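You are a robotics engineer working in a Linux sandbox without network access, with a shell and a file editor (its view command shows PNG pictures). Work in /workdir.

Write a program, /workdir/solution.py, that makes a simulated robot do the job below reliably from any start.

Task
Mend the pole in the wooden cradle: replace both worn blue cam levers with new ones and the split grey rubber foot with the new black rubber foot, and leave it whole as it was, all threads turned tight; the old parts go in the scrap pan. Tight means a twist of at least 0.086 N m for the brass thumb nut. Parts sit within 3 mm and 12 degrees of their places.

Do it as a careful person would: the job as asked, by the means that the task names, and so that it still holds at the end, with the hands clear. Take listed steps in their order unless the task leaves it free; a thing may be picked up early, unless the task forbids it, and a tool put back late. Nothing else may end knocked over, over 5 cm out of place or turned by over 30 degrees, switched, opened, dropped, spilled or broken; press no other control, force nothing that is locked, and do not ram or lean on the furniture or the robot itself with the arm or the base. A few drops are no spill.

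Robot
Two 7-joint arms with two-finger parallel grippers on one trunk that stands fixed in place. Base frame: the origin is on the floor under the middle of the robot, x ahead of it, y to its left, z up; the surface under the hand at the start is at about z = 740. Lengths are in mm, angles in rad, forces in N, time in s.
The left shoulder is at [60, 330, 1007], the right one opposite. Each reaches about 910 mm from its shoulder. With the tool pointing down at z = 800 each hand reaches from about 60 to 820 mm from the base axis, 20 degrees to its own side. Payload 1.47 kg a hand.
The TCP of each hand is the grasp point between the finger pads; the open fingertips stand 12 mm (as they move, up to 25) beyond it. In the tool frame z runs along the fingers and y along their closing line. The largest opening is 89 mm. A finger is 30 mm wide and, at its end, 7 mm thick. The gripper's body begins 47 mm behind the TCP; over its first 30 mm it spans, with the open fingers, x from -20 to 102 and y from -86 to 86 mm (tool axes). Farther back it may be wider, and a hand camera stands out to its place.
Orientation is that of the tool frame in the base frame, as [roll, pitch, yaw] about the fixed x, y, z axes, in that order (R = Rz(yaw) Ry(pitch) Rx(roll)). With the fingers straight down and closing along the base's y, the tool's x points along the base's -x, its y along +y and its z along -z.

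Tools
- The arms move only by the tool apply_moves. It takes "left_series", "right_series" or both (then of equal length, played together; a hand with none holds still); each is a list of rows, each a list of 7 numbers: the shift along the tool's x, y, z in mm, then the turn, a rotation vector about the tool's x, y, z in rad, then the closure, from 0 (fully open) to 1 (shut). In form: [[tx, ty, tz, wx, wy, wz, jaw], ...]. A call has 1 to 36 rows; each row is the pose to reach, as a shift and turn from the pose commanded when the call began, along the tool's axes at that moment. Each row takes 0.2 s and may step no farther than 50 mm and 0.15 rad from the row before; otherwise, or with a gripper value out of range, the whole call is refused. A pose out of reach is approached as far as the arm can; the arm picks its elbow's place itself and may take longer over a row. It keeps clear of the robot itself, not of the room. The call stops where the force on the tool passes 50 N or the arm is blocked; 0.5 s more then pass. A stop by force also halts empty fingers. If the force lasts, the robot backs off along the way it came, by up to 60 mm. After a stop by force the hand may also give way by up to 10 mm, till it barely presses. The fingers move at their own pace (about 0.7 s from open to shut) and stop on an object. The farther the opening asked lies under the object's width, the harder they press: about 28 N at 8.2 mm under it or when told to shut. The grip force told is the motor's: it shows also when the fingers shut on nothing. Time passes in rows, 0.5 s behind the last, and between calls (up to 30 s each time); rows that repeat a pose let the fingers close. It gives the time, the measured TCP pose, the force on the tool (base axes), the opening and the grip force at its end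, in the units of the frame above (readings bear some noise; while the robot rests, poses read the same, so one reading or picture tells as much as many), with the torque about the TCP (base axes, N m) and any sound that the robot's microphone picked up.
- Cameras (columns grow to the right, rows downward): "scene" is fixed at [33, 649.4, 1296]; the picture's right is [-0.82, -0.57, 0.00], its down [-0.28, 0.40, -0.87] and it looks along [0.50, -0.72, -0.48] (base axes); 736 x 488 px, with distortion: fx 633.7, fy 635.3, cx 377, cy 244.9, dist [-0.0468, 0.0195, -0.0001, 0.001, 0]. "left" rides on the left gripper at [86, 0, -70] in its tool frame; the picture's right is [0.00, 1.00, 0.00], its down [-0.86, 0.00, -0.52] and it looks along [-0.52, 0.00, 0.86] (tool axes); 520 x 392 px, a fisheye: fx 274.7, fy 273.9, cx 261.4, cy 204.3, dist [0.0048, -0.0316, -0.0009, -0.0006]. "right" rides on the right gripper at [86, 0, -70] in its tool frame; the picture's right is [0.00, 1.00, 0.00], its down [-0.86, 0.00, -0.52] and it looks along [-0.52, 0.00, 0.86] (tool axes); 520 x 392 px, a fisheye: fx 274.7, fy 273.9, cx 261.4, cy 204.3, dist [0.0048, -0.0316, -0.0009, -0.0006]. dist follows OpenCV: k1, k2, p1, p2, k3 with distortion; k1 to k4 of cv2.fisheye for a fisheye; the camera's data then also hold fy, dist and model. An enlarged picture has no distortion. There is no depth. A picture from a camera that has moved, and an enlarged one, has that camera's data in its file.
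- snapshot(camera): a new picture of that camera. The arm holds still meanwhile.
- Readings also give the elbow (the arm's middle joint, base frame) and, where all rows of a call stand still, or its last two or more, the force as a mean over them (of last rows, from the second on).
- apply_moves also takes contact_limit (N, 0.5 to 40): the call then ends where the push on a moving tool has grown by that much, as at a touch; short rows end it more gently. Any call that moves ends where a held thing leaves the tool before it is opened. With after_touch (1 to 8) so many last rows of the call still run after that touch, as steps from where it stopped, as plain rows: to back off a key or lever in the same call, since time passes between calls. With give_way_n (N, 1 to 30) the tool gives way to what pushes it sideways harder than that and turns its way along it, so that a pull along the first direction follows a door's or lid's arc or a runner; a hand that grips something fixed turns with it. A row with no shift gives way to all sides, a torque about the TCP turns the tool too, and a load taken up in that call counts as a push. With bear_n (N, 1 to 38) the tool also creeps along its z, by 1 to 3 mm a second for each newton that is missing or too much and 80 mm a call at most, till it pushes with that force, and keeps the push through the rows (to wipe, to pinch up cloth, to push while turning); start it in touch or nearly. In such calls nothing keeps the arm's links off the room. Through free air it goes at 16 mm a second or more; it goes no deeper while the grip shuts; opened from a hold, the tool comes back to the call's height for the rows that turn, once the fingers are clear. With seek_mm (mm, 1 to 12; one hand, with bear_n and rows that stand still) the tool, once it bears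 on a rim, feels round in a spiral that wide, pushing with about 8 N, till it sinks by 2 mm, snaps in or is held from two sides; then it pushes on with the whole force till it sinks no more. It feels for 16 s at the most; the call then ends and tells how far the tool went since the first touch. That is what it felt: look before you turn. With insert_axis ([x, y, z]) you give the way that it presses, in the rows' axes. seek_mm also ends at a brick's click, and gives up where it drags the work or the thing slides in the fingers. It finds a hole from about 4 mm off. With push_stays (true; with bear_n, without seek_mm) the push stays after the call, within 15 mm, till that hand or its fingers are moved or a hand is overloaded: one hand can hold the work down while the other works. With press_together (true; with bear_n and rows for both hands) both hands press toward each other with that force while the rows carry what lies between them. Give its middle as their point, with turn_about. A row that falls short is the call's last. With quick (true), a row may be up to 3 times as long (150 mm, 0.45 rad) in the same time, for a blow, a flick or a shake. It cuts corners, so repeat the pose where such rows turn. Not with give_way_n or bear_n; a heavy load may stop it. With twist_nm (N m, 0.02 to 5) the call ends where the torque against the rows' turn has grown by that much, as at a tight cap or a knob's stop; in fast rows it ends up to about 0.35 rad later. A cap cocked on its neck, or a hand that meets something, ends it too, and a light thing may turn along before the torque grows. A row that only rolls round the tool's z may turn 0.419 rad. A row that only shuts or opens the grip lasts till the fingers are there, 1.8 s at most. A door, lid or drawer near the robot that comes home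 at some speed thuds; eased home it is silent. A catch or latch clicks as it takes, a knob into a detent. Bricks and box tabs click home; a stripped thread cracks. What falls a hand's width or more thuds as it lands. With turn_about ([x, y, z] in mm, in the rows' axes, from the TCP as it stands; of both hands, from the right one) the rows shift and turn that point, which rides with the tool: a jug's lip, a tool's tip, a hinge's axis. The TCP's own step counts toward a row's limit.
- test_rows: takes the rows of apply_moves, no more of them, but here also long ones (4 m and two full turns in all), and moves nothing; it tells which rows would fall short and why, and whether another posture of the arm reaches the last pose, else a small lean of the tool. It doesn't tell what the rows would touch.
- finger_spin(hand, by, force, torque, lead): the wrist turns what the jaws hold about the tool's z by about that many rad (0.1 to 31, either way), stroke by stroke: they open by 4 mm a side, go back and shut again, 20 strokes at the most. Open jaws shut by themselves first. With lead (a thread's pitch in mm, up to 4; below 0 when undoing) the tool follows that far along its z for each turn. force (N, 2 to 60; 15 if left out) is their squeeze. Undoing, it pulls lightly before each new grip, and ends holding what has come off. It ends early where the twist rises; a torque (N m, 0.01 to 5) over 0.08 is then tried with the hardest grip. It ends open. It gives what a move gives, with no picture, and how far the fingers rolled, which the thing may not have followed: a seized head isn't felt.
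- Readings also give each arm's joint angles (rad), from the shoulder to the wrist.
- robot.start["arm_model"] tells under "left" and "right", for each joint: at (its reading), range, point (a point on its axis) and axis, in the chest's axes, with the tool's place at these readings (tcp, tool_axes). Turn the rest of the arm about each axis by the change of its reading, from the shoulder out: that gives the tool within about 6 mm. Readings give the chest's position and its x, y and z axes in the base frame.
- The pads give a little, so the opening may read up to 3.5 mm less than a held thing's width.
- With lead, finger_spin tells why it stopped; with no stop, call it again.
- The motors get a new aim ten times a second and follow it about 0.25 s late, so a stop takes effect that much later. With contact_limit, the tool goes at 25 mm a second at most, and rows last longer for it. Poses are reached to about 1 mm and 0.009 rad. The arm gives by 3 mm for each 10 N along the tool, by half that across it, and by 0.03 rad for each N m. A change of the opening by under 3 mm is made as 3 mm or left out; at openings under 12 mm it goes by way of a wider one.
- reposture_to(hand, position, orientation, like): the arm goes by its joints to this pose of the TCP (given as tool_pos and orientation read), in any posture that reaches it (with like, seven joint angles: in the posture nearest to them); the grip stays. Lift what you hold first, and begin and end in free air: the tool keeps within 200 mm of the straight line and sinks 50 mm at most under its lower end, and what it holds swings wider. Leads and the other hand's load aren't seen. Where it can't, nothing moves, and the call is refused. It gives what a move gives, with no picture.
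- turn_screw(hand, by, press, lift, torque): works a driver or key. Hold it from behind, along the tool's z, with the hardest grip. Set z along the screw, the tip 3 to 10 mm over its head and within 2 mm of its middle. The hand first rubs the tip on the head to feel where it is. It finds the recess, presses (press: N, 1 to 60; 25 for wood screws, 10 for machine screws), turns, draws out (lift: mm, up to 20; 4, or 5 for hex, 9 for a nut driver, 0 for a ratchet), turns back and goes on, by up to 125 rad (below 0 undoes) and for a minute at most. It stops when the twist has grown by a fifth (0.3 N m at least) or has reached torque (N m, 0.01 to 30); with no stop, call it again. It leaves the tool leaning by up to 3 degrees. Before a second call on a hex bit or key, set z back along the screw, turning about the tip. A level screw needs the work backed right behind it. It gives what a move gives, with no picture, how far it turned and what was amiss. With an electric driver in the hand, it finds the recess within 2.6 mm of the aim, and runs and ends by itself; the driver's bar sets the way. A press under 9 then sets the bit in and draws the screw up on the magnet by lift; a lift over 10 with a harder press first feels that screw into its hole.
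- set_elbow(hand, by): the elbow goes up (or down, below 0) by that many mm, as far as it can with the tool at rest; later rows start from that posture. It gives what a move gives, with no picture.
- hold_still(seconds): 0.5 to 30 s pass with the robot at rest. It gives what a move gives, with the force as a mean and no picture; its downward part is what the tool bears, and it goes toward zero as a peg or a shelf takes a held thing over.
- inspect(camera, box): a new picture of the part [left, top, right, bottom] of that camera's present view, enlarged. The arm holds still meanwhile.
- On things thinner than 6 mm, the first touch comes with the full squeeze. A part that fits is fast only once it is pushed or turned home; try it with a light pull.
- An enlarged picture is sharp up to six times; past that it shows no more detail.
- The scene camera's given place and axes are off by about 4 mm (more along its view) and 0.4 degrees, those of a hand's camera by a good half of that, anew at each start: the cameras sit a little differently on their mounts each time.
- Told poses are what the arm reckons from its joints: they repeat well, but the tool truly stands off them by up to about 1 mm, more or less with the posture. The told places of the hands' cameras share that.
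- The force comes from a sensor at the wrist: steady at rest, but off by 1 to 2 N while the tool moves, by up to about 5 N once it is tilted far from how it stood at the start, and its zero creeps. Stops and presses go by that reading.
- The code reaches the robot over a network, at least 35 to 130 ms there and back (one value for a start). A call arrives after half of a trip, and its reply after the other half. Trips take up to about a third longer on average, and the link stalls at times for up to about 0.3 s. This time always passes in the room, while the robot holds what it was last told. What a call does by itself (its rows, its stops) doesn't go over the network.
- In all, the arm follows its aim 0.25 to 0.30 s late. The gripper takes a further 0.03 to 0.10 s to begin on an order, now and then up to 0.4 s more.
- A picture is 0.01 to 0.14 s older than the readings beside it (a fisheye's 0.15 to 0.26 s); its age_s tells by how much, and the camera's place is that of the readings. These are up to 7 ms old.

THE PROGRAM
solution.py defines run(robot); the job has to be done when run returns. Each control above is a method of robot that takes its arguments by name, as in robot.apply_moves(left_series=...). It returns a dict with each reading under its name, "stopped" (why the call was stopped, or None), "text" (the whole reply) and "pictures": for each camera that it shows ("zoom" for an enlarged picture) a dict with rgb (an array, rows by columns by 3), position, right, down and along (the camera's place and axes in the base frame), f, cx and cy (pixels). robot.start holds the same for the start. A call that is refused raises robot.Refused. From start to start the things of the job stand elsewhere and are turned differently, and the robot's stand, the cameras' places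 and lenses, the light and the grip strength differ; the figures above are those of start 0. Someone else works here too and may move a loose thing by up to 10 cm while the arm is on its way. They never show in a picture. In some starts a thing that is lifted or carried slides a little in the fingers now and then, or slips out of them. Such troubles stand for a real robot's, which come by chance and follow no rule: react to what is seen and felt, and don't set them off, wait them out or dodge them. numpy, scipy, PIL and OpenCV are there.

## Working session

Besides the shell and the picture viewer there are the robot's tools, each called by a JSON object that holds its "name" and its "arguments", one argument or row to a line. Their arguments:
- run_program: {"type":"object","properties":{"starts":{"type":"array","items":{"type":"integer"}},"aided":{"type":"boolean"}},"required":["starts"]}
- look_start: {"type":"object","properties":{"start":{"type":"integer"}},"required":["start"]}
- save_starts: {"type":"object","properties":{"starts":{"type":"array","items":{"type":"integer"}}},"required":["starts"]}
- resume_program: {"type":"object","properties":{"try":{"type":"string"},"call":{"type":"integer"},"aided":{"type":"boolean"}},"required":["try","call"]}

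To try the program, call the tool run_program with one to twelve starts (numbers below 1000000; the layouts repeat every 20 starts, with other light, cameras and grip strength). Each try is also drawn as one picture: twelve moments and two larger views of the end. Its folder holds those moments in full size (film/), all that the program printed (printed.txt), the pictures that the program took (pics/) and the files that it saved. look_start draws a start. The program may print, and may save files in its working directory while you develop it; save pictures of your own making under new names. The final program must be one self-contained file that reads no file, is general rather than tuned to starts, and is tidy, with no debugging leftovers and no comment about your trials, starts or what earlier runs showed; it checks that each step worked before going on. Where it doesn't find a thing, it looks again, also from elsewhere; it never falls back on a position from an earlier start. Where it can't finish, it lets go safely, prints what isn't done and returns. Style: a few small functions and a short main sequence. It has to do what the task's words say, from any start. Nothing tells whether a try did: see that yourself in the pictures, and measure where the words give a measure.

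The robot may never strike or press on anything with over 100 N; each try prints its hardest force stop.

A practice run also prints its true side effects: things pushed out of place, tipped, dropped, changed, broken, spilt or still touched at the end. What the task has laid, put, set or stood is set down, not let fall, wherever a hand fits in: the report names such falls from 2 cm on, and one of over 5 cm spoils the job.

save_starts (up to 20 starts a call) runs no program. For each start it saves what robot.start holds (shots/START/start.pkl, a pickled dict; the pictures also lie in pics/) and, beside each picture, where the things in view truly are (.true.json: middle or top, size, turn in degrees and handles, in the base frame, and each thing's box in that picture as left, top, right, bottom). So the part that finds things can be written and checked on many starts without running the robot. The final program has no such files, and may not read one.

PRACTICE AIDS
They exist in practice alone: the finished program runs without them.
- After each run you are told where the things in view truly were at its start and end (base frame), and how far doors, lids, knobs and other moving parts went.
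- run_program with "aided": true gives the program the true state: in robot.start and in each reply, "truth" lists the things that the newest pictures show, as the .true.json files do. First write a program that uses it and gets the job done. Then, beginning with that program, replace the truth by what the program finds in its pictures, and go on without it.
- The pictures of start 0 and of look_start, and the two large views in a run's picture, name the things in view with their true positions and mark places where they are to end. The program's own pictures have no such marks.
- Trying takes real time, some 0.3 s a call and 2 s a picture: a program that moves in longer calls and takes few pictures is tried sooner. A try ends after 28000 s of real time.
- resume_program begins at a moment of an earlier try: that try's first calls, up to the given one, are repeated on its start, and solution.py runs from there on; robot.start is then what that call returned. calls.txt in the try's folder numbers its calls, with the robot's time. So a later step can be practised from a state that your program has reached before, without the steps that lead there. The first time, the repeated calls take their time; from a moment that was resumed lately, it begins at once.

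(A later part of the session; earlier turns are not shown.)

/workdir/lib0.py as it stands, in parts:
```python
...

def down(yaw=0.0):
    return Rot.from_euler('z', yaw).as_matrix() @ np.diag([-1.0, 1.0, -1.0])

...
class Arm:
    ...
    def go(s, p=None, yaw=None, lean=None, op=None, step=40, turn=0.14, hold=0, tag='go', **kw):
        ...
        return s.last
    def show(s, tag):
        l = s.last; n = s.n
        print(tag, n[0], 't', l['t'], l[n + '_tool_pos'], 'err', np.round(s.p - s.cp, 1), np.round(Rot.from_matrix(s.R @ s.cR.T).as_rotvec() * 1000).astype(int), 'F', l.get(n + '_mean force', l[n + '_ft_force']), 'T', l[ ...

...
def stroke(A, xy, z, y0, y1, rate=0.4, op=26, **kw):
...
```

```bash
cd /workdir; tail -1 runs/010_start0/calls.txt; sed -i 's/    def show(s, tag):/    def show(s, tag):\n        if QUIET: return/; s/^def down(/QUIET = False\ndef down(/' lib0.py; cat lib0.py > solution.py; cat >> solution.py <<'EOF'

def run(robot):
    global QUIET
    QUIET = True
    L, R = Arm(robot, 'left'), Arm(robot, 'right')
    def st(tag):
        t = robot.snapshot(camera='left')['truth']
        print(tag, [(x['centre'], x['yaw'], x['tilt']) for x in t if ('nut' in x['name'] or 'white' in x['name']) and abs(x['centre'][1] - y - 9) < 20])
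    y = 20
    L.go([486, 19.4, 870], 2.8, op=26)
    L.go([486, 19.4, 831.5], step=10)
    z = 831.5
    for k in range(11):
        z, r = stroke(L, [486, 19.4], z, 2.8, 0.3)
        print(k, r['left_wrist_torque'][2], r['left_mean force'], r.get('heard'))
        if k % 3 == 1: st(k)
    done = 0
    for k in range(6):
        L.go([486, 19.4, 828.3], yaw=2.8, turn=0.4, hold=1)
        L.go(op=0, hold=1)
        T = []
        for j in range(24):
            r = L.go(yaw=L.yaw - 0.1, hold=1)
            T.append(r['left_wrist_torque'][2])
            if 'heard' in r: print(r['heard']); done = 1; break
            if j % 8 == 7: st('  ')
        print(T)
        L.go(op=26)
        if done or (max(T) > 0.15): done += 1
        if done: break
    L.go(L.cp + [0, 0, 40])
    y = -55
    L.go([486, -55.6, 870], 2.8, op=26)
    L.go([486, -55.6, 831.5], step=10)
    for k in range(3):
        r = robot.finger_spin(hand='left', by=31, lead=0.8, torque=0.12)
        print(r['t'], r['left_tool_pos'], r['left_orientation'], r['left_wrist_torque'], r['text'].split('chest axes')[1].split('\n')[1:], [k for k in r if not k.startswith(('left', 'right'))], r['stopped'])
        st('spin')
EOF
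```

```text
308 482.2 s apply_moves
```

{"name": "resume_program", "arguments": {
  "try": "010_start0",
  "call": 308,
  "aided": true
}}

```text
start 0: the program ran to its end; ended at 758 s after 109 calls; force stops 0; side effects: none; picture: runs/011_start0/film.png
truly, at the start (base frame, mm): white cam lever middle [410.0, 228.0, 770.0], turned -90.0 degrees; white cam lever middle [410.0, 128.0, 770.0], turned -90.0 degrees; brass thumb nut middle [486.0, 20.0, 805.0], turned -90.0 degrees; brass thumb nut middle [486.0, -55.0, 805.0], turned -90.0 degrees; black rubber foot middle [408.0, -90.0, 767.0], turned -90.0 degrees; worn blue cam lever middle [488.0, 38.0, 799.0], turned -90.0 degrees; worn blue cam lever middle [488.0, -37.0, 799.0], turned -90.0 degrees; split grey rubber foot middle [508.0, -184.0, 787.0], turned 180.0 degrees; scrap pan middle [507.0, -390.0, 773.0], turned 86.0 degrees; teal hire pole middle [500.0, 135.0, 793.0], turned -90.0 degrees; pole service board middle [458.0, 40.0, 769.0], turned -90.0 degrees
truly, at the end (base frame, mm): white cam lever middle [488.0, 37.0, 799.0], turned -92.0 degrees; white cam lever middle [488.0, -38.0, 799.0], turned -92.0 degrees; brass thumb nut middle [486.0, 19.0, 805.0], turned -37.0 degrees; brass thumb nut middle [486.0, -56.0, 805.0], turned -7.0 degrees; black rubber foot middle [408.0, -90.0, 767.0], turned -89.0 degrees; worn blue cam lever middle [446.0, 131.0, 764.0], turned -83.0 degrees; worn blue cam lever middle [446.0, 19.0, 764.0], turned -82.0 degrees; split grey rubber foot middle [508.0, -185.0, 787.0], turned 180.0 degrees; scrap pan middle [507.0, -390.0, 773.0], turned 86.0 degrees; pole service board middle [458.0, 40.0, 769.0], turned -90.0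 degrees; teal hire pole middle [500.0, 134.0, 793.0], turned -90.0 degrees; pole leaflet middle [794.0, 89.0, 873.0], turned -93.0 degrees; green hiking shorts middle [529.0, -642.0, 773.0], its own corners (two of the hem, then the upper outer ends) [[482.0, -632.0, 741.0], [487.0, -749.0, 741.0], [596.0, -764.0, 745.0], [622.0, -615.0, 743.0]], the middle of its top edge [551.0, -719.0, 741.0], 19% lying open
.03 [-0.57, 0.23, -0.21] None
1 -0.02 [-0.16, 0.24, 0.04] None
1 [([488.0, 38.0, 797.0], -89.0, 11), ([486.0, 19.0, 808.0], -13.0, 0)]
2 -0.04 [-0.32, 0.36, 0.13] None
3 -0.02 [-0.42, 0.65, -0.08] None
4 -0.04 [-0.52, 0.36, -0.01] None
4 [([488.0, 37.0, 798.0], -91.0, 8), ([486.0, 19.0, 807.0], -84.0, 0)]
5 -0.03 [-0.17, 0.28, 0.2] None
6 -0.04 [-0.98, 0.6, 0.09] None
7 -0.03 [-0.77, 0.31, 0.18] None
7 [([488.0, 37.0, 798.0], -92.0, 4), ([486.0, 19.0, 806.0], -155.0, 0)]
8 -0.02 [-0.52, 0.34, 0.49] None
9 -0.02 [-0.76, 0.45, 0.33] None
10 -0.03 [0.17, -0.08, 0.41] None
10 [([488.0, 37.0, 799.0], -92.0, 1), ([486.0, 19.0, 805.0], 134.0, 0)]
   [([488.0, 37.0, 799.0], -92.0, 1), ([486.0, 19.0, 805.0], 88.0, 0)]
   [([488.0, 37.0, 799.0], -92.0, 0), ([486.0, 19.0, 805.0], 42.0, 0)]
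   [([488.0, 37.0, 799.0], -92.0, 0), ([486.0, 19.0, 805.0], -3.0, 0)]
[-0.02, -0.01, -0.02, 0.0, -0.02, -0.01, 0.0, -0.04, -0.03, -0.02, -0.02, -0.01, -0.02, -0.02, -0.02, -0.01, 0.0, -0.01, -0.02, -0.02, -0.02, -0.01, -0.02, 0.01]
   [([488.0, 37.0, 799.0], -92.0, 0), ([486.0, 19.0, 805.0], -28.0, 0)]
   [([488.0, 37.0, 799.0], -92.0, 0), ([486.0, 19.0, 805.0], -36.0, 0)]
   [([488.0, 37.0, 799.0], -93.0, 0), ([486.0, 19.0, 805.0], -37.0, 0)]
[-0.01, 0.02, 0.03, 0.1, 0.08, 0.04, 0.05, 0.15, 0.19, 0.18, 0.16, 0.09, 0.07, 0.02, 0.06, 0.16, 0.17, 0.13, 0.08, 0.05, 0.0, 0.09, 0.16, 0.13]
681.7 [485.3, -55.3, 829.8] [3.129, -0.005, 2.262] [-0.06, -0.13, 0.0] ['fingers rolled: 19.373', 'strokes: 7'] ['stopped', 'text', 't', 'chest position', 'chest axes', 'fingers rolled', 'strokes', 'truth', 'pictures'] None
spin [([488.0, -37.0, 798.0], -92.0, 6), ([486.0, -56.0, 807.0], 133.0, 0)]
746.4 [486.2, -56.1, 829.8] [3.124, 0.014, -2.19] [0.0, -0.15, -0.01] ['fingers rolled: 14.818', 'strokes: 7', 'stopped: the twist at the wrist rose to the torque asked for'] ['stopped', 'text', 't', 'chest position', 'chest axes', 'fingers rolled', 'strokes', 'truth', 'pictures'] the twist at the wrist rose to the torque asked for
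spin [([488.0, -38.0, 799.0], -92.0, 0), ([486.0, -56.0, 805.0], -7.0, 0)]
757.9 [486.3, -56.3, 829.9] [3.126, 0.016, -2.19] [-0.05, -0.16, -0.01] ['fingers rolled: 0.0', 'strokes: 2', 'stopped: the twist at the wrist rose to the torque asked for'] ['stopped', 'text', 't', 'chest position', 'chest axes', 'fingers rolled', 'strokes', 'truth', 'pictures'] the twist at the wrist rose to the torque asked for
spin [([488.0, -38.0, 799.0], -92.0, 0), ([486.0, -56.0, 805.0], -7.0, 0)]
```

```bash
cd /workdir; head -22 runs/011_start0/printed.txt | cut -c1-200
```

```text
0 -0.03 [-0.57, 0.23, -0.21] None
1 -0.02 [-0.16, 0.24, 0.04] None
1 [([488.0, 38.0, 797.0], -89.0, 11), ([486.0, 19.0, 808.0], -13.0, 0)]
2 -0.04 [-0.32, 0.36, 0.13] None
3 -0.02 [-0.42, 0.65, -0.08] None
4 -0.04 [-0.52, 0.36, -0.01] None
4 [([488.0, 37.0, 798.0], -91.0, 8), ([486.0, 19.0, 807.0], -84.0, 0)]
5 -0.03 [-0.17, 0.28, 0.2] None
6 -0.04 [-0.98, 0.6, 0.09] None
7 -0.03 [-0.77, 0.31, 0.18] None
7 [([488.0, 37.0, 798.0], -92.0, 4), ([486.0, 19.0, 806.0], -155.0, 0)]
8 -0.02 [-0.52, 0.34, 0.49] None
9 -0.02 [-0.76, 0.45, 0.33] None
10 -0.03 [0.17, -0.08, 0.41] None
10 [([488.0, 37.0, 799.0], -92.0, 1), ([486.0, 19.0, 805.0], 134.0, 0)]
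   [([488.0, 37.0, 799.0], -92.0, 1), ([486.0, 19.0, 805.0], 88.0, 0)]
   [([488.0, 37.0, 799.0], -92.0, 0), ([486.0, 19.0, 805.0], 42.0, 0)]
   [([488.0, 37.0, 799.0], -92.0, 0), ([486.0, 19.0, 805.0], -3.0, 0)]
[-0.02, -0.01, -0.02, 0.0, -0.02, -0.01, 0.0, -0.04, -0.03, -0.02, -0.02, -0.01, -0.02, -0.02, -0.02, -0.01, 0.0, -0.01, -0.02, -0.02, -0.02, -0.01, -0.02, 0.01]
   [([488.0, 37.0, 799.0], -92.0, 0), ([486.0, 19.0, 805.0], -28.0, 0)]
   [([488.0, 37.0, 799.0], -92.0, 0), ([486.0, 19.0, 805.0], -36.0, 0)]
   [([488.0, 37.0, 799.0], -93.0, 0), ([486.0, 19.0, 805.0], -37.0, 0)]
```

```bash
cd /workdir; ls; cat lib0.py; cat dev.py; cat mont.py; ls runs; cat tmp/truth.txt | head -60
```

```text
dev.py
lib0.py
mont.py
pics
runs
shots
solution.py
start0
tmp
import numpy as np, cv2
from scipy.spatial.transform import Rotation as Rot

QUIET = False
def down(yaw=0.0):
    return Rot.from_euler('z', yaw).as_matrix() @ np.diag([-1.0, 1.0, -1.0])

def pose_R(yaw, lean=0.0, side=0.0):
    return down(yaw) @ Rot.from_rotvec([side, lean, 0]).as_matrix()

class Arm:
    def __init__(s, robot, name):
        s.r, s.n = robot, name
        s.last = robot.start
        s.op = robot.start[name + '_opening']
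        if robot.start[name + '_grasp_force'] > 5: s.op = 0
        s.sync()
    def sync(s):
        s.cp, s.cR = s.p, s.R
        y = np.arctan2(-s.R[0, 1], s.R[1, 1])
        j7 = s.last[s.n + '_joint angles'][6]
        guess = (j7 + 2.6) * (1 if s.n == 'left' else -1)
        s.yaw = guess + (y - guess + np.pi) % (2 * np.pi) - np.pi
        s.lean = 0.0
    @property
    def p(s): return np.array(s.last[s.n + '_tool_pos'], float)
    @property
    def R(s): return Rot.from_euler('xyz', s.last[s.n + '_orientation']).as_matrix()
    def path(s, poses, tag='go', **kw):
        rows = []
        for p, yaw, lean, op in poses:
            rows.append([float(v) for v in [*(s.cR.T @ (np.array(p, float) - s.cp)), *Rot.from_matrix(s.cR.T @ pose_R(yaw, lean)).as_rotvec(), min(1, max(0, 1 - op / 89))]])
        s.last = s.r.apply_moves(**{s.n + '_series': rows}, **kw)
        p0 = s.cp
        s.cp, s.yaw, s.lean, s.op = np.array(poses[-1][0], float), *poses[-1][1:]
        s.cR = pose_R(s.yaw, s.lean)
        if 'out of reach' in s.last['text']: print(s.last['text'].split('out of reach')[1][:200])
        if s.last['stopped']:
            d = s.cp - p0
            if 'twist_nm' in kw or np.linalg.norm(d) < 0.1: s.sync()
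            else: s.cp = p0 + d * ((s.p - p0) @ d) / (d @ d)
        elif 'bear_n' in kw: s.cp = s.p
        s.show(tag)
        return s.last
    def go(s, p=None, yaw=None, lean=None, op=None, step=40, turn=0.14, hold=0, tag='go', **kw):
        a = np.r_[s.cp, s.yaw, s.lean]
        b = np.r_[s.cp if p is None else p, s.yaw if yaw is None else yaw, s.lean if lean is None else lean]
        op = s.op if op is None else op
        n = int(max(1, np.ceil(np.linalg.norm((b - a)[:3]) / step), np.ceil(np.linalg.norm((b - a)[3:]) / turn)))
        poses = [(q[:3], q[3], q[4], op) for q in [a + (b - a) * k / n for k in list(range(1, n + 1)) + [n] * hold]]
        m = 20 if abs(b[3] - a[3]) > 3 else 36
        for i in range(0, len(poses), m):
            s.path(poses[i:i + m], tag, **kw)
            if s.last['stopped']: break
        return s.last
    def show(s, tag):
        if QUIET: return
        l = s.last; n = s.n
        print(tag, n[0], 't', l['t'], l[n + '_tool_pos'], 'err', np.round(s.p - s.cp, 1), np.round(Rot.from_matrix(s.R @ s.cR.T).as_rotvec() * 1000).astype(int), 'F', l.get(n + '_mean force', l[n + '_ft_force']), 'T', l[n + '_wrist_torque'], 'j7', l[n + '_joint angles'][6], 'op', l[n + '_opening'], l[n + '_grasp_force'], (l['stopped'] or '')[:70], [x for x in l['text'].split('\n') if 'sound' in x or 'heard' in x] or '')

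def project(pic, P):
    P = np.atleast_2d(P) - pic['position']
    c = np.stack([P @ pic['right'], P @ pic['down'], P @ pic['along']], 1)
    x, y = c[:, 0] / c[:, 2], c[:, 1] / c[:, 2]
    r = np.hypot(x, y) + 1e-12
    if pic.get('model') == 'fisheye':
        t = np.arctan(r); k = pic['dist']
        sc = t * (1 + k[0] * t**2 + k[1] * t**4 + k[2] * t**6 + k[3] * t**8) / r
    elif pic.get('model') == 'radial':
        k = pic['dist']; sc = 1 + k[0] * r**2 + k[1] * r**4
    else: sc = 1
    return np.stack([pic['cx'] + pic['f'] * x * sc, pic['cy'] + pic.get('fy', pic['f']) * y * sc], 1)

def zoom(robot, cam, P, half, pic=None):
    pic = pic or robot.snapshot(camera=cam)['pictures'][cam]
    u, v = project(pic, P)[0]
    u, v = np.clip(u, half, 520 - half), np.clip(v, half, 392 - half)
    return robot.inspect(camera=cam, box=[int(u - half), int(v - half), int(u + half), int(v + half)])

def truth(r, *names):
    for t in r.get('truth', []):
        if any(n in t['name'] for n in names): print('   truth', t['name'], t['centre'], t.get('yaw'), t.get('tilt'), t.get('foot_top_z'))

def scene(robot, *names):
    r = robot.inspect(camera='scene', box=[325, 225, 465, 325]); truth(r, *names)

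def stroke(A, xy, z, y0, y1, rate=0.4, op=26, **kw):
    poses = []
    n = int(np.ceil(abs(A.yaw - y0) / 0.4))
    for k in range(1, n + 1): poses.append(([*xy, A.cp[2]], A.yaw + (y0 - A.yaw) * k / n, 0, op))
    poses += [([*xy, z], y0, 0, op)] * 2 + [([*xy, z], y0, 0, 0)] * 2
    A.path(poses, 'back')
    z1 = z + 0.8 * (y1 - y0) / 2 / np.pi
    A.go([*xy, z1], y1, turn=rate, hold=2, tag='turn', **kw)
    r = A.last
    A.go(op=op, tag='open')
    return z1, r
import json, cv2, numpy as np, glob
from lib0 import project
def load(f):
    f=f.replace('.png','').replace('.json','')
    p={k:(np.array(v) if isinstance(v,list) else v) for k,v in json.load(open(f+'.json')).items()}
    p['rgb']=cv2.imread(f+'.png')[:,:,::-1].copy()
    return p
def ortho(pic,c,half,res,z,ex=(0,1,0),ey=(1,0,0)):
    n=int(2*half/res); a=(np.arange(n)-(n-1)/2)*res
    X,Y=np.meshgrid(a,a)
    P=np.array([c[0],c[1],z])+X.reshape(-1,1)*np.array(ex)+Y.reshape(-1,1)*np.array(ey)
    uv=project(pic,P).astype(np.float32).reshape(n,n,2)
    return cv2.remap(pic['rgb'],uv[...,0],uv[...,1],cv2.INTER_LINEAR)
def grid(im,half,res,step=5):
    im=im.copy(); n=im.shape[0]
    for k in range(-int(half//step),int(half//step)+1):
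        q=int(round((n-1)/2+k*step/res))
        ov=im.copy(); cv2.line(ov,(q,0),(q,n),(255,0,0),1); cv2.line(ov,(0,q),(n,q),(255,0,0),1); im=cv2.addWeighted(ov,0.35,im,0.65,0)
        cv2.putText(im,str(k*step),(q+1,10),0,0.35,(255,255,0),1); cv2.putText(im,str(k*step),(1,q-1),0,0.35,(255,255,0),1)
    return im
import sys, cv2, numpy as np
def mont(files, out, cols=2, w=None):
    ims=[cv2.imread(f) if isinstance(f,str) else f for f in files]
    w=w or max(i.shape[1] for i in ims)
    ims=[cv2.resize(i,(w,int(i.shape[0]*w/i.shape[1])),interpolation=cv2.INTER_AREA if i.shape[1]>w else cv2.INTER_CUBIC) for i in ims]
    h=max(i.shape[0] for i in ims)
    ims=[np.vstack([i,np.zeros((h-i.shape[0],w,3),np.uint8)]) for i in ims]
    for i,f in zip(ims,files):
        if isinstance(f,str): cv2.putText(i,f.split('/')[-1][:-4],(3,14),0,0.45,(0,0,255),1)
    while len(ims)%cols: ims.append(ims[0]*0)
    cv2.imwrite(out,np.vstack([np.hstack(ims[r:r+cols]) for r in range(0,len(ims),cols)]),[cv2.IMWRITE_JPEG_QUALITY,92] if out.endswith('jpg') else [])
if __name__=='__main__':
    mont(sys.argv[4:],sys.argv[1],int(sys.argv[2]),int(sys.argv[3]) or None)
002_start0
003_start0
004_start0
005_start0
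006_start0
007_start0
008_start0
009_start0
010_start0
011_start0
0 [378.9, 98.8, 1078.1] [407.7, -218.6, 1030.2] [  33.   649.4 1296. ] [-0.1, 0.1, 1007.0]
     black rubber foot [408.0, -90.0, 767.0] [23.0, 23.0, 36.0] -90.0 90 [755.0, 778.0]
     brass thumb nut [486.0, -55.0, 805.0] [16.0, 15.0, 12.0] -90.0 0 [799.0, 811.0]
     brass thumb nut [486.0, 20.0, 805.0] [16.0, 15.0, 12.0] -90.0 0 [799.0, 811.0]
     pole service board [458.0, 40.0, 769.0] [880.0, 210.0, 59.0] -90.0 0 [740.0, 799.0]
     scrap pan [507.0, -390.0, 773.0] [128.0, 128.0, 36.0] 86.0 0 [755.0, 791.0]
     split grey rubber foot [508.0, -184.0, 787.0] [23.0, 23.0, 36.0] 180.0 90 [775.0, 798.0]
     teal hire pole [500.0, 135.0, 793.0] [650.0, 47.0, 44.0] -90.0 0 [771.0, 815.0]
     white cam lever [410.0, 128.0, 770.0] [52.0, 20.0, 18.0] -90.0 0 [761.0, 779.0]
     white cam lever [410.0, 228.0, 770.0] [52.0, 20.0, 18.0] -90.0 0 [761.0, 779.0]
     worn blue cam lever [488.0, -37.0, 799.0] [52.0, 20.0, 18.0] -90.0 0 [790.0, 808.0]
     worn blue cam lever [488.0, 38.0, 799.0] [52.0, 20.0, 18.0] -90.0 0 [790.0, 808.0]
1 [352.7, 299.2, 1095.0] [388.4, -51.0, 1059.8] [ 102.1  763.9 1393.7] [0.2, -0.0, 1006.9]
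     black rubber foot [558.0, 110.0, 767.0] [23.0, 23.0, 36.0] -90.0 90 [755.0, 778.0]
     brass thumb nut [636.0, 145.0, 805.0] [16.0, 15.0, 12.0] -90.0 0 [799.0, 811.0]
     brass thumb nut [636.0, 220.0, 805.0] [16.0, 15.0, 12.0] -90.0 0 [799.0, 811.0]
     pole service board [608.0, 240.0, 769.0] [880.0, 210.0, 59.0] -90.0 0 [740.0, 799.0]
     scrap pan [611.0, -141.0, 773.0] [128.0, 128.0, 36.0] 7.0 0 [755.0, 791.0]
     split grey rubber foot [658.0, 16.0, 787.0] [23.0, 23.0, 36.0] 180.0 90 [775.0, 798.0]
     teal hire pole [650.0, 335.0, 793.0] [650.0, 47.0, 44.0] -90.0 0 [771.0, 815.0]
     white cam lever [560.0, 328.0, 770.0] [52.0, 20.0, 18.0] -90.0 0 [761.0, 779.0]
     white cam lever [560.0, 428.0, 770.0] [52.0, 20.0, 18.0] -90.0 0 [761.0, 779.0]
     worn blue cam lever [638.0, 163.0, 799.0] [52.0, 20.0, 18.0] -90.0 0 [790.0, 808.0]
     worn blue cam lever [638.0, 238.0, 799.0] [52.0, 20.0, 18.0] -90.0 0 [790.0, 808.0]
2 [409.0, 216.3, 1100.3] [436.3, -154.3, 1039.2] [ 320.7  603.  1529.7] [0.1, -0.2, 1007.1]
     black rubber foot [508.0, 10.0, 767.0] [23.0, 23.0, 36.0] -90.0 90 [755.0, 778.0]
     brass thumb nut [586.0, 45.0, 805.0] [16.0, 15.0, 12.0] -90.0 0 [799.0, 811.0]
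     brass thumb nut [586.0, 120.0, 805.0] [16.0, 15.0, 12.0] -90.0 0 [799.0, 811.0]
     pole service board [558.0, 140.0, 769.0] [880.0, 210.0, 59.0] -90.0 0 [740.0, 799.0]
     scrap pan [557.0, -313.0, 771.0] [128.0, 128.0, 36.0] -25.0 13 [734.0, 807.0]
     split grey rubber foot [608.0, -84.0, 787.0] [23.0, 23.0, 36.0] 180.0 90 [775.0, 798.0]
     teal hire pole [600.0, 235.0, 793.0] [650.0, 47.0, 44.0] -90.0 0 [771.0, 815.0]
     white cam lever [510.0, 228.0, 770.0] [52.0, 20.0, 18.0] -90.0 0 [761.0, 779.0]
     white cam lever [510.0, 328.0, 770.0] [52.0, 20.0, 18.0] -90.0 0 [761.0, 779.0]
     worn blue cam lever [588.0, 63.0, 799.0] [52.0, 20.0, 18.0] -90.0 0 [790.0, 808.0]
     worn blue cam lever [588.0, 138.0, 799.0] [52.0, 20.0, 18.0] -90.0 0 [790.0, 808.0]
3 [358.7, 158.2, 1089.5] [449.3, -274.9, 1029.0] [  10.7  626.2 1151.2] [0.0, 0.0, 1006.8]
     black rubber foot [458.0, -90.0, 767.0] [23.0, 23.0, 36.0] -90.0 90 [755.0, 778.0]
     brass thumb nut [536.0, -55.0, 805.0] [16.0, 15.0, 12.0] -90.0 0 [799.0, 811.0]
     brass thumb nut [536.0, 20.0, 805.0] [16.0, 15.0, 12.0] -90.0 0 [799.0, 811.0]
     pole service board [508.0, 40.0, 769.0] [880.0, 210.0, 59.0] -90.0 0 [740.0, 799.0]
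     scrap pan [469.0, -354.0, 773.0] [128.0, 128.0, 36.0] 8.0 0 [755.0, 791.0]
     split grey rubber foot [558.0, -184.0, 787.0] [23.0, 23.0, 36.0] 180.0 90 [775.0, 798.0]
     teal hire pole [550.0, 135.0, 793.0] [650.0, 47.0, 44.0] -90.0 0 [771.0, 815.0]
     white cam lever [460.0, 128.0, 770.0] [52.0, 20.0, 18.0] -90.0 0 [761.0, 779.0]
     white cam lever [460.0, 228.0, 770.0] [52.0, 20.0, 18.0] -90.0 0 [761.0, 779.0]
     worn blue cam lever [538.0, -37.0, 799.0] [52.0, 20.0, 18.0] -90.0 0 [790.0, 808.0]
     worn blue cam lever [538.0, 38.0, 799.0] [52.0, 20.0, 18.0] -90.0 0 [790.0, 808.0]
4 [353.2, 169.1, 1095.5] [380.5, -92.6, 1117.9] [  22.8  705.4 1187.7] [-0.1, 0.2, 1007.0]
     black rubber foot [458.0, 10.0, 767.0] [23.0, 23.0, 36.0] -90.0 90 [755.0, 778.0]
     brass thumb nut [536.0, 45.0, 805.0] [16.0, 15.0, 12.0] -90.0 0 [799.0, 811.0]
     brass thumb nut [536.0, 120.0, 805.0] [16.0, 15.0, 12.0] -90.0 0 [799.0, 811.0]
     pole service board [508.0, 140.0, 769.0] [880.0, 210.0, 59.0] -90.0 0 [740.0, 799.0]
     scrap pan [415.0, -254.0, 773.0] [128.0, 128.0, 36.0] -4.0 0 [755.0, 791.0]
     split grey rubber foot [558.0, -84.0, 787.0] [23.0, 23.0, 36.0] 180.0 90 [775.0, 798.0]
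     teal hire pole [551.0, 235.0, 793.0] [650.0, 47.0, 44.0] -90.0 0 [771.0, 815.0]
     white cam lever [460.0, 228.0, 770.0] [52.0, 20.0, 18.0] -90.0 0 [761.0, 779.0]
     white cam lever [460.0, 328.0, 770.0] [52.0, 20.0, 18.0] -90.0 0 [761.0, 779.0]
     worn blue cam lever [538.0, 63.0, 799.0] [52.0, 20.0, 18.0] -90.0 0 [790.0, 808.0]
     worn blue cam lever [538.0, 138.0, 799.0] [52.0, 20.0, 18.0] -90.0 0 [790.0, 808.0]
```

```bash
cd /workdir; cat solution.py | sed -n '100,400p'; ls shots/0 shots/0/pics; cat shots/0/pics/000_left.json; echo; cat shots/0/pics/000_left.true.json | head -c 3500
```

```text
    global QUIET
    QUIET = True
    L, R = Arm(robot, 'left'), Arm(robot, 'right')
    def st(tag):
        t = robot.snapshot(camera='left')['truth']
        print(tag, [(x['centre'], x['yaw'], x['tilt']) for x in t if ('nut' in x['name'] or 'white' in x['name']) and abs(x['centre'][1] - y - 9) < 20])
    y = 20
    L.go([486, 19.4, 870], 2.8, op=26)
    L.go([486, 19.4, 831.5], step=10)
    z = 831.5
    for k in range(11):
        z, r = stroke(L, [486, 19.4], z, 2.8, 0.3)
        print(k, r['left_wrist_torque'][2], r['left_mean force'], r.get('heard'))
        if k % 3 == 1: st(k)
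    done = 0
    for k in range(6):
        L.go([486, 19.4, 828.3], yaw=2.8, turn=0.4, hold=1)
        L.go(op=0, hold=1)
        T = []
        for j in range(24):
            r = L.go(yaw=L.yaw - 0.1, hold=1)
            T.append(r['left_wrist_torque'][2])
            if 'heard' in r: print(r['heard']); done = 1; break
            if j % 8 == 7: st('  ')
        print(T)
        L.go(op=26)
        if done or (max(T) > 0.15): done += 1
        if done: break
    L.go(L.cp + [0, 0, 40])
    y = -55
    L.go([486, -55.6, 870], 2.8, op=26)
    L.go([486, -55.6, 831.5], step=10)
    for k in range(3):
        r = robot.finger_spin(hand='left', by=31, lead=0.8, torque=0.12)
        print(r['t'], r['left_tool_pos'], r['left_orientation'], r['left_wrist_torque'], r['text'].split('chest axes')[1].split('\n')[1:], [k for k in r if not k.startswith(('left', 'right'))], r['stopped'])
        st('spin')
shots/0:
pics
start.pkl

shots/0/pics:
000_left.json
000_left.png
000_left.true.json
000_right.json
000_right.png
000_right.true.json
000_scene.json
000_scene.png
000_scene.true.json
{"position": [292.9, 98.1, 1148.3], "right": [-0.0008, 1.0, -0.0002], "down": [0.8552, 0.0008, 0.5183], "along": [0.5183, 0.0003, -0.8552], "f": 274.7, "cx": 261.4, "cy": 204.3, "fy": 273.9, "dist": [0.0048, -0.0316, -0.0009, -0.0006], "model": "fisheye", "age_s": 0.182}
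{"time_s": 0.0, "things": [{"name": "white cam lever", "centre": [410.0, 228.0, 770.0], "size": [52.0, 20.0, 18.0], "yaw": -90.0, "tilt": 0, "foot_top_z": [761.0, 779.0], "box": [331, 129, 367, 146]}, {"name": "white cam lever", "centre": [410.0, 128.0, 770.0], "size": [52.0, 20.0, 18.0], "yaw": -90.0, "tilt": 0, "foot_top_z": [761.0, 779.0], "box": [264, 127, 300, 144]}, {"name": "brass thumb nut", "centre": [486.0, 20.0, 805.0], "size": [16.0, 15.0, 12.0], "yaw": -90.0, "tilt": 0, "foot_top_z": [799.0, 811.0], "box": [201, 187, 213, 200]}, {"name": "brass thumb nut", "centre": [486.0, -55.0, 805.0], "size": [16.0, 15.0, 12.0], "yaw": -90.0, "tilt": 0, "foot_top_z": [799.0, 811.0], "box": [153, 188, 165, 201]}, {"name": "black rubber foot", "centre": [408.0, -90.0, 767.0], "size": [23.0, 23.0, 36.0], "yaw": -90.0, "tilt": 90, "foot_top_z": [755.0, 778.0], "box": [125, 130, 151, 146]}, {"name": "worn blue cam lever", "centre": [488.0, 38.0, 799.0], "size": [52.0, 20.0, 18.0], "yaw": -90.0, "tilt": 0, "foot_top_z": [790.0, 808.0], "box": [204, 185, 239, 202]}, {"name": "worn blue cam lever", "centre": [488.0, -37.0, 799.0], "size": [52.0, 20.0, 18.0], "yaw": -90.0, "tilt": 0, "foot_top_z": [790.0, 808.0], "box": [158, 185, 190, 202]}, {"name": "split grey rubber foot", "centre": [508.0, -184.0, 787.0], "size": [23.0, 23.0, 36.0], "yaw": 180.0, "tilt": 90, "foot_top_z": [775.0, 798.0], "box": [88, 194, 110, 208]}, {"name": "scrap pan", "centre": [507.0, -390.0, 773.0], "size": [128.0, 128.0, 36.0], "yaw": 86.0, "tilt": 0, "foot_top_z": [755.0, 791.0], "box": [9, 165, 56, 228]}, {"name": "teal hire pole", "centre": [500.0, 135.0, 793.0], "size": [650.0, 47.0, 44.0], "yaw": -90.0, "tilt": 0, "foot_top_z": [771.0, 815.0], "box": [105, 182, 460, 213]}, {"name": "pole service board",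 "centre": [458.0, 40.0, 769.0], "size": [880.0, 210.0, 59.0], "yaw": -90.0, "tilt": 0, "foot_top_z": [740.0, 799.0], "box": [10, 117, 479, 215]}]}
```

```bash
cd /workdir; python3 mont.py tmp/m1.jpg 4 480 $(for i in 0 1 2 5 7 8 12 19; do echo shots/$i/pics/000_left.png; done); python3 mont.py tmp/m2.jpg 4 480 $(for i in 0 1 2 5 7 8 12 19; do echo shots/$i/pics/000_right.png; done); ls runs/*/pics | head -150 | tr '\n' ' '
```

```text
runs/002_start0/pics: 000_left.json 000_left.png 000_right.json 000_right.png 000_scene.json 000_scene.png 001_zoom.json 001_zoom.png 002_zoom.json 002_zoom.png 003_zoom.json 003_zoom.png 004_zoom.json 004_zoom.png 007_right.json 007_right.png 008_zoom.json 008_zoom.png 010_zoom.json 010_zoom.png 011_zoom.json 011_zoom.png 013_right.json 013_right.png 014_zoom.json 014_zoom.png 016_left.json 016_left.png 017_zoom.json 017_zoom.png 018_zoom.json 018_zoom.png 023_right.json 023_right.png 024_zoom.json 024_zoom.png 025_zoom.json 025_zoom.png  runs/003_start0/pics: 000_left.json 000_left.png 000_right.json 000_right.png 000_scene.json 000_scene.png 024_left.json 024_left.png 030_left.json 030_left.png 031_zoom.json 031_zoom.png 032_zoom.json 032_zoom.png 035_left.json 035_left.png 036_zoom.json 036_zoom.png 037_zoom.json 037_zoom.png 040_left.json 040_left.png 041_zoom.json 041_zoom.png 042_zoom.json 042_zoom.png  runs/004_start0/pics: 000_left.json 000_left.png 000_right.json 000_right.png 000_scene.json 000_scene.png 045_zoom.json 045_zoom.png 056_zoom.json 056_zoom.png 067_zoom.json 067_zoom.png 078_zoom.json 078_zoom.png 089_zoom.json 089_zoom.png 100_zoom.json 100_zoom.png 111_zoom.json 111_zoom.png 122_zoom.json 122_zoom.png 132_zoom.json 132_zoom.png 143_zoom.json 143_zoom.png 153_zoom.json 153_zoom.png 163_zoom.json 163_zoom.png  runs/005_start0/pics: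 164_zoom.json 164_zoom.png 169_zoom.json 169_zoom.png 170_left.json 170_left.png 171_zoom.json 171_zoom.png 178_left.json 178_left.png 179_zoom.json 179_zoom.png 182_left.json 182_left.png 183_zoom.json 183_zoom.png 185_left.json 185_left.png 186_zoom.json 186_zoom.png 187_zoom.json 187_zoom.png 189_left.json 189_left.png 190_zoom.json 190_zoom.png 192_zoom.json 192_zoom.png 194_zoom.json 194_zoom.png 196_zoom.json 196_zoom.png 198_zoom.json 198_zoom.png 201_zoom.json 201_zoom.png 203_left.json 203_left.png 204_zoom.json 204_zoom.png 210_left.json 210_left.png 211_zoom.json 211_zoom.png 214_left.json 214_left.png 215_zoom.json 215_zoom.png 217_left.json 
```

View /workdir/tmp/m1.jpg

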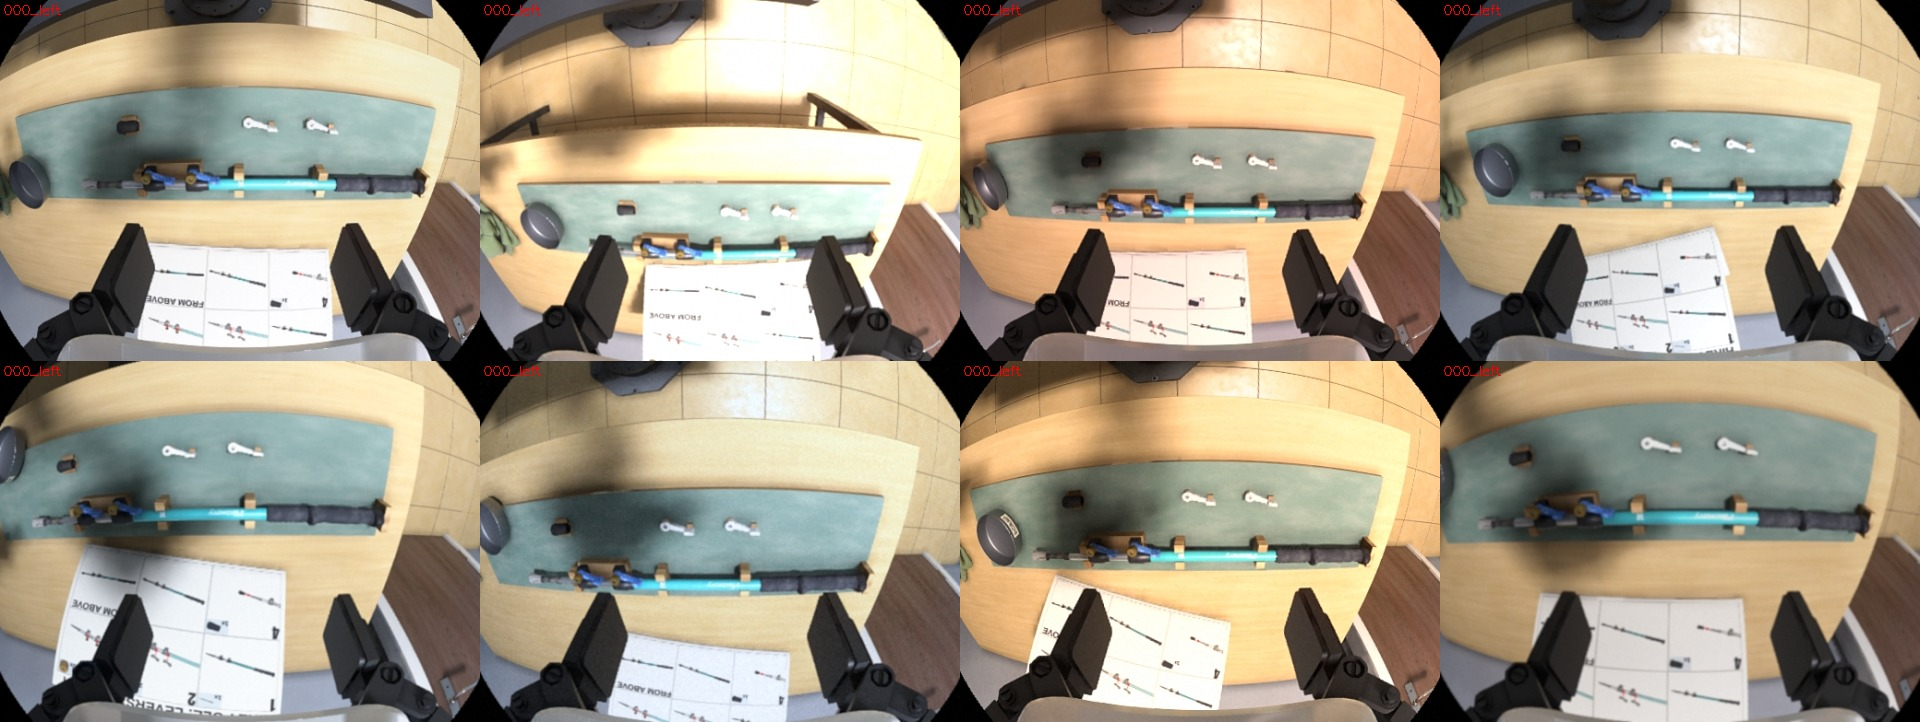

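View /workdir/start0/pics/000_scene.png

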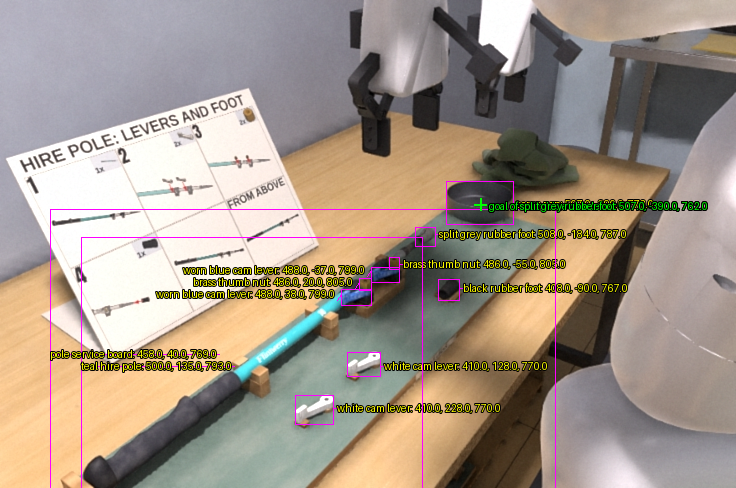

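```bash
cd /workdir; python3 mont.py tmp/m1.jpg 5 380 $(ls runs/005_start0/pics/*zoom.png | head -20); python3 mont.py tmp/m2.jpg 5 380 $(ls runs/009_start0/pics/*zoom.png runs/010_start0/pics/*zoom.png| head -20); ls runs/005_start0/pics/*zoom.png | wc -l
```

```text
19
```

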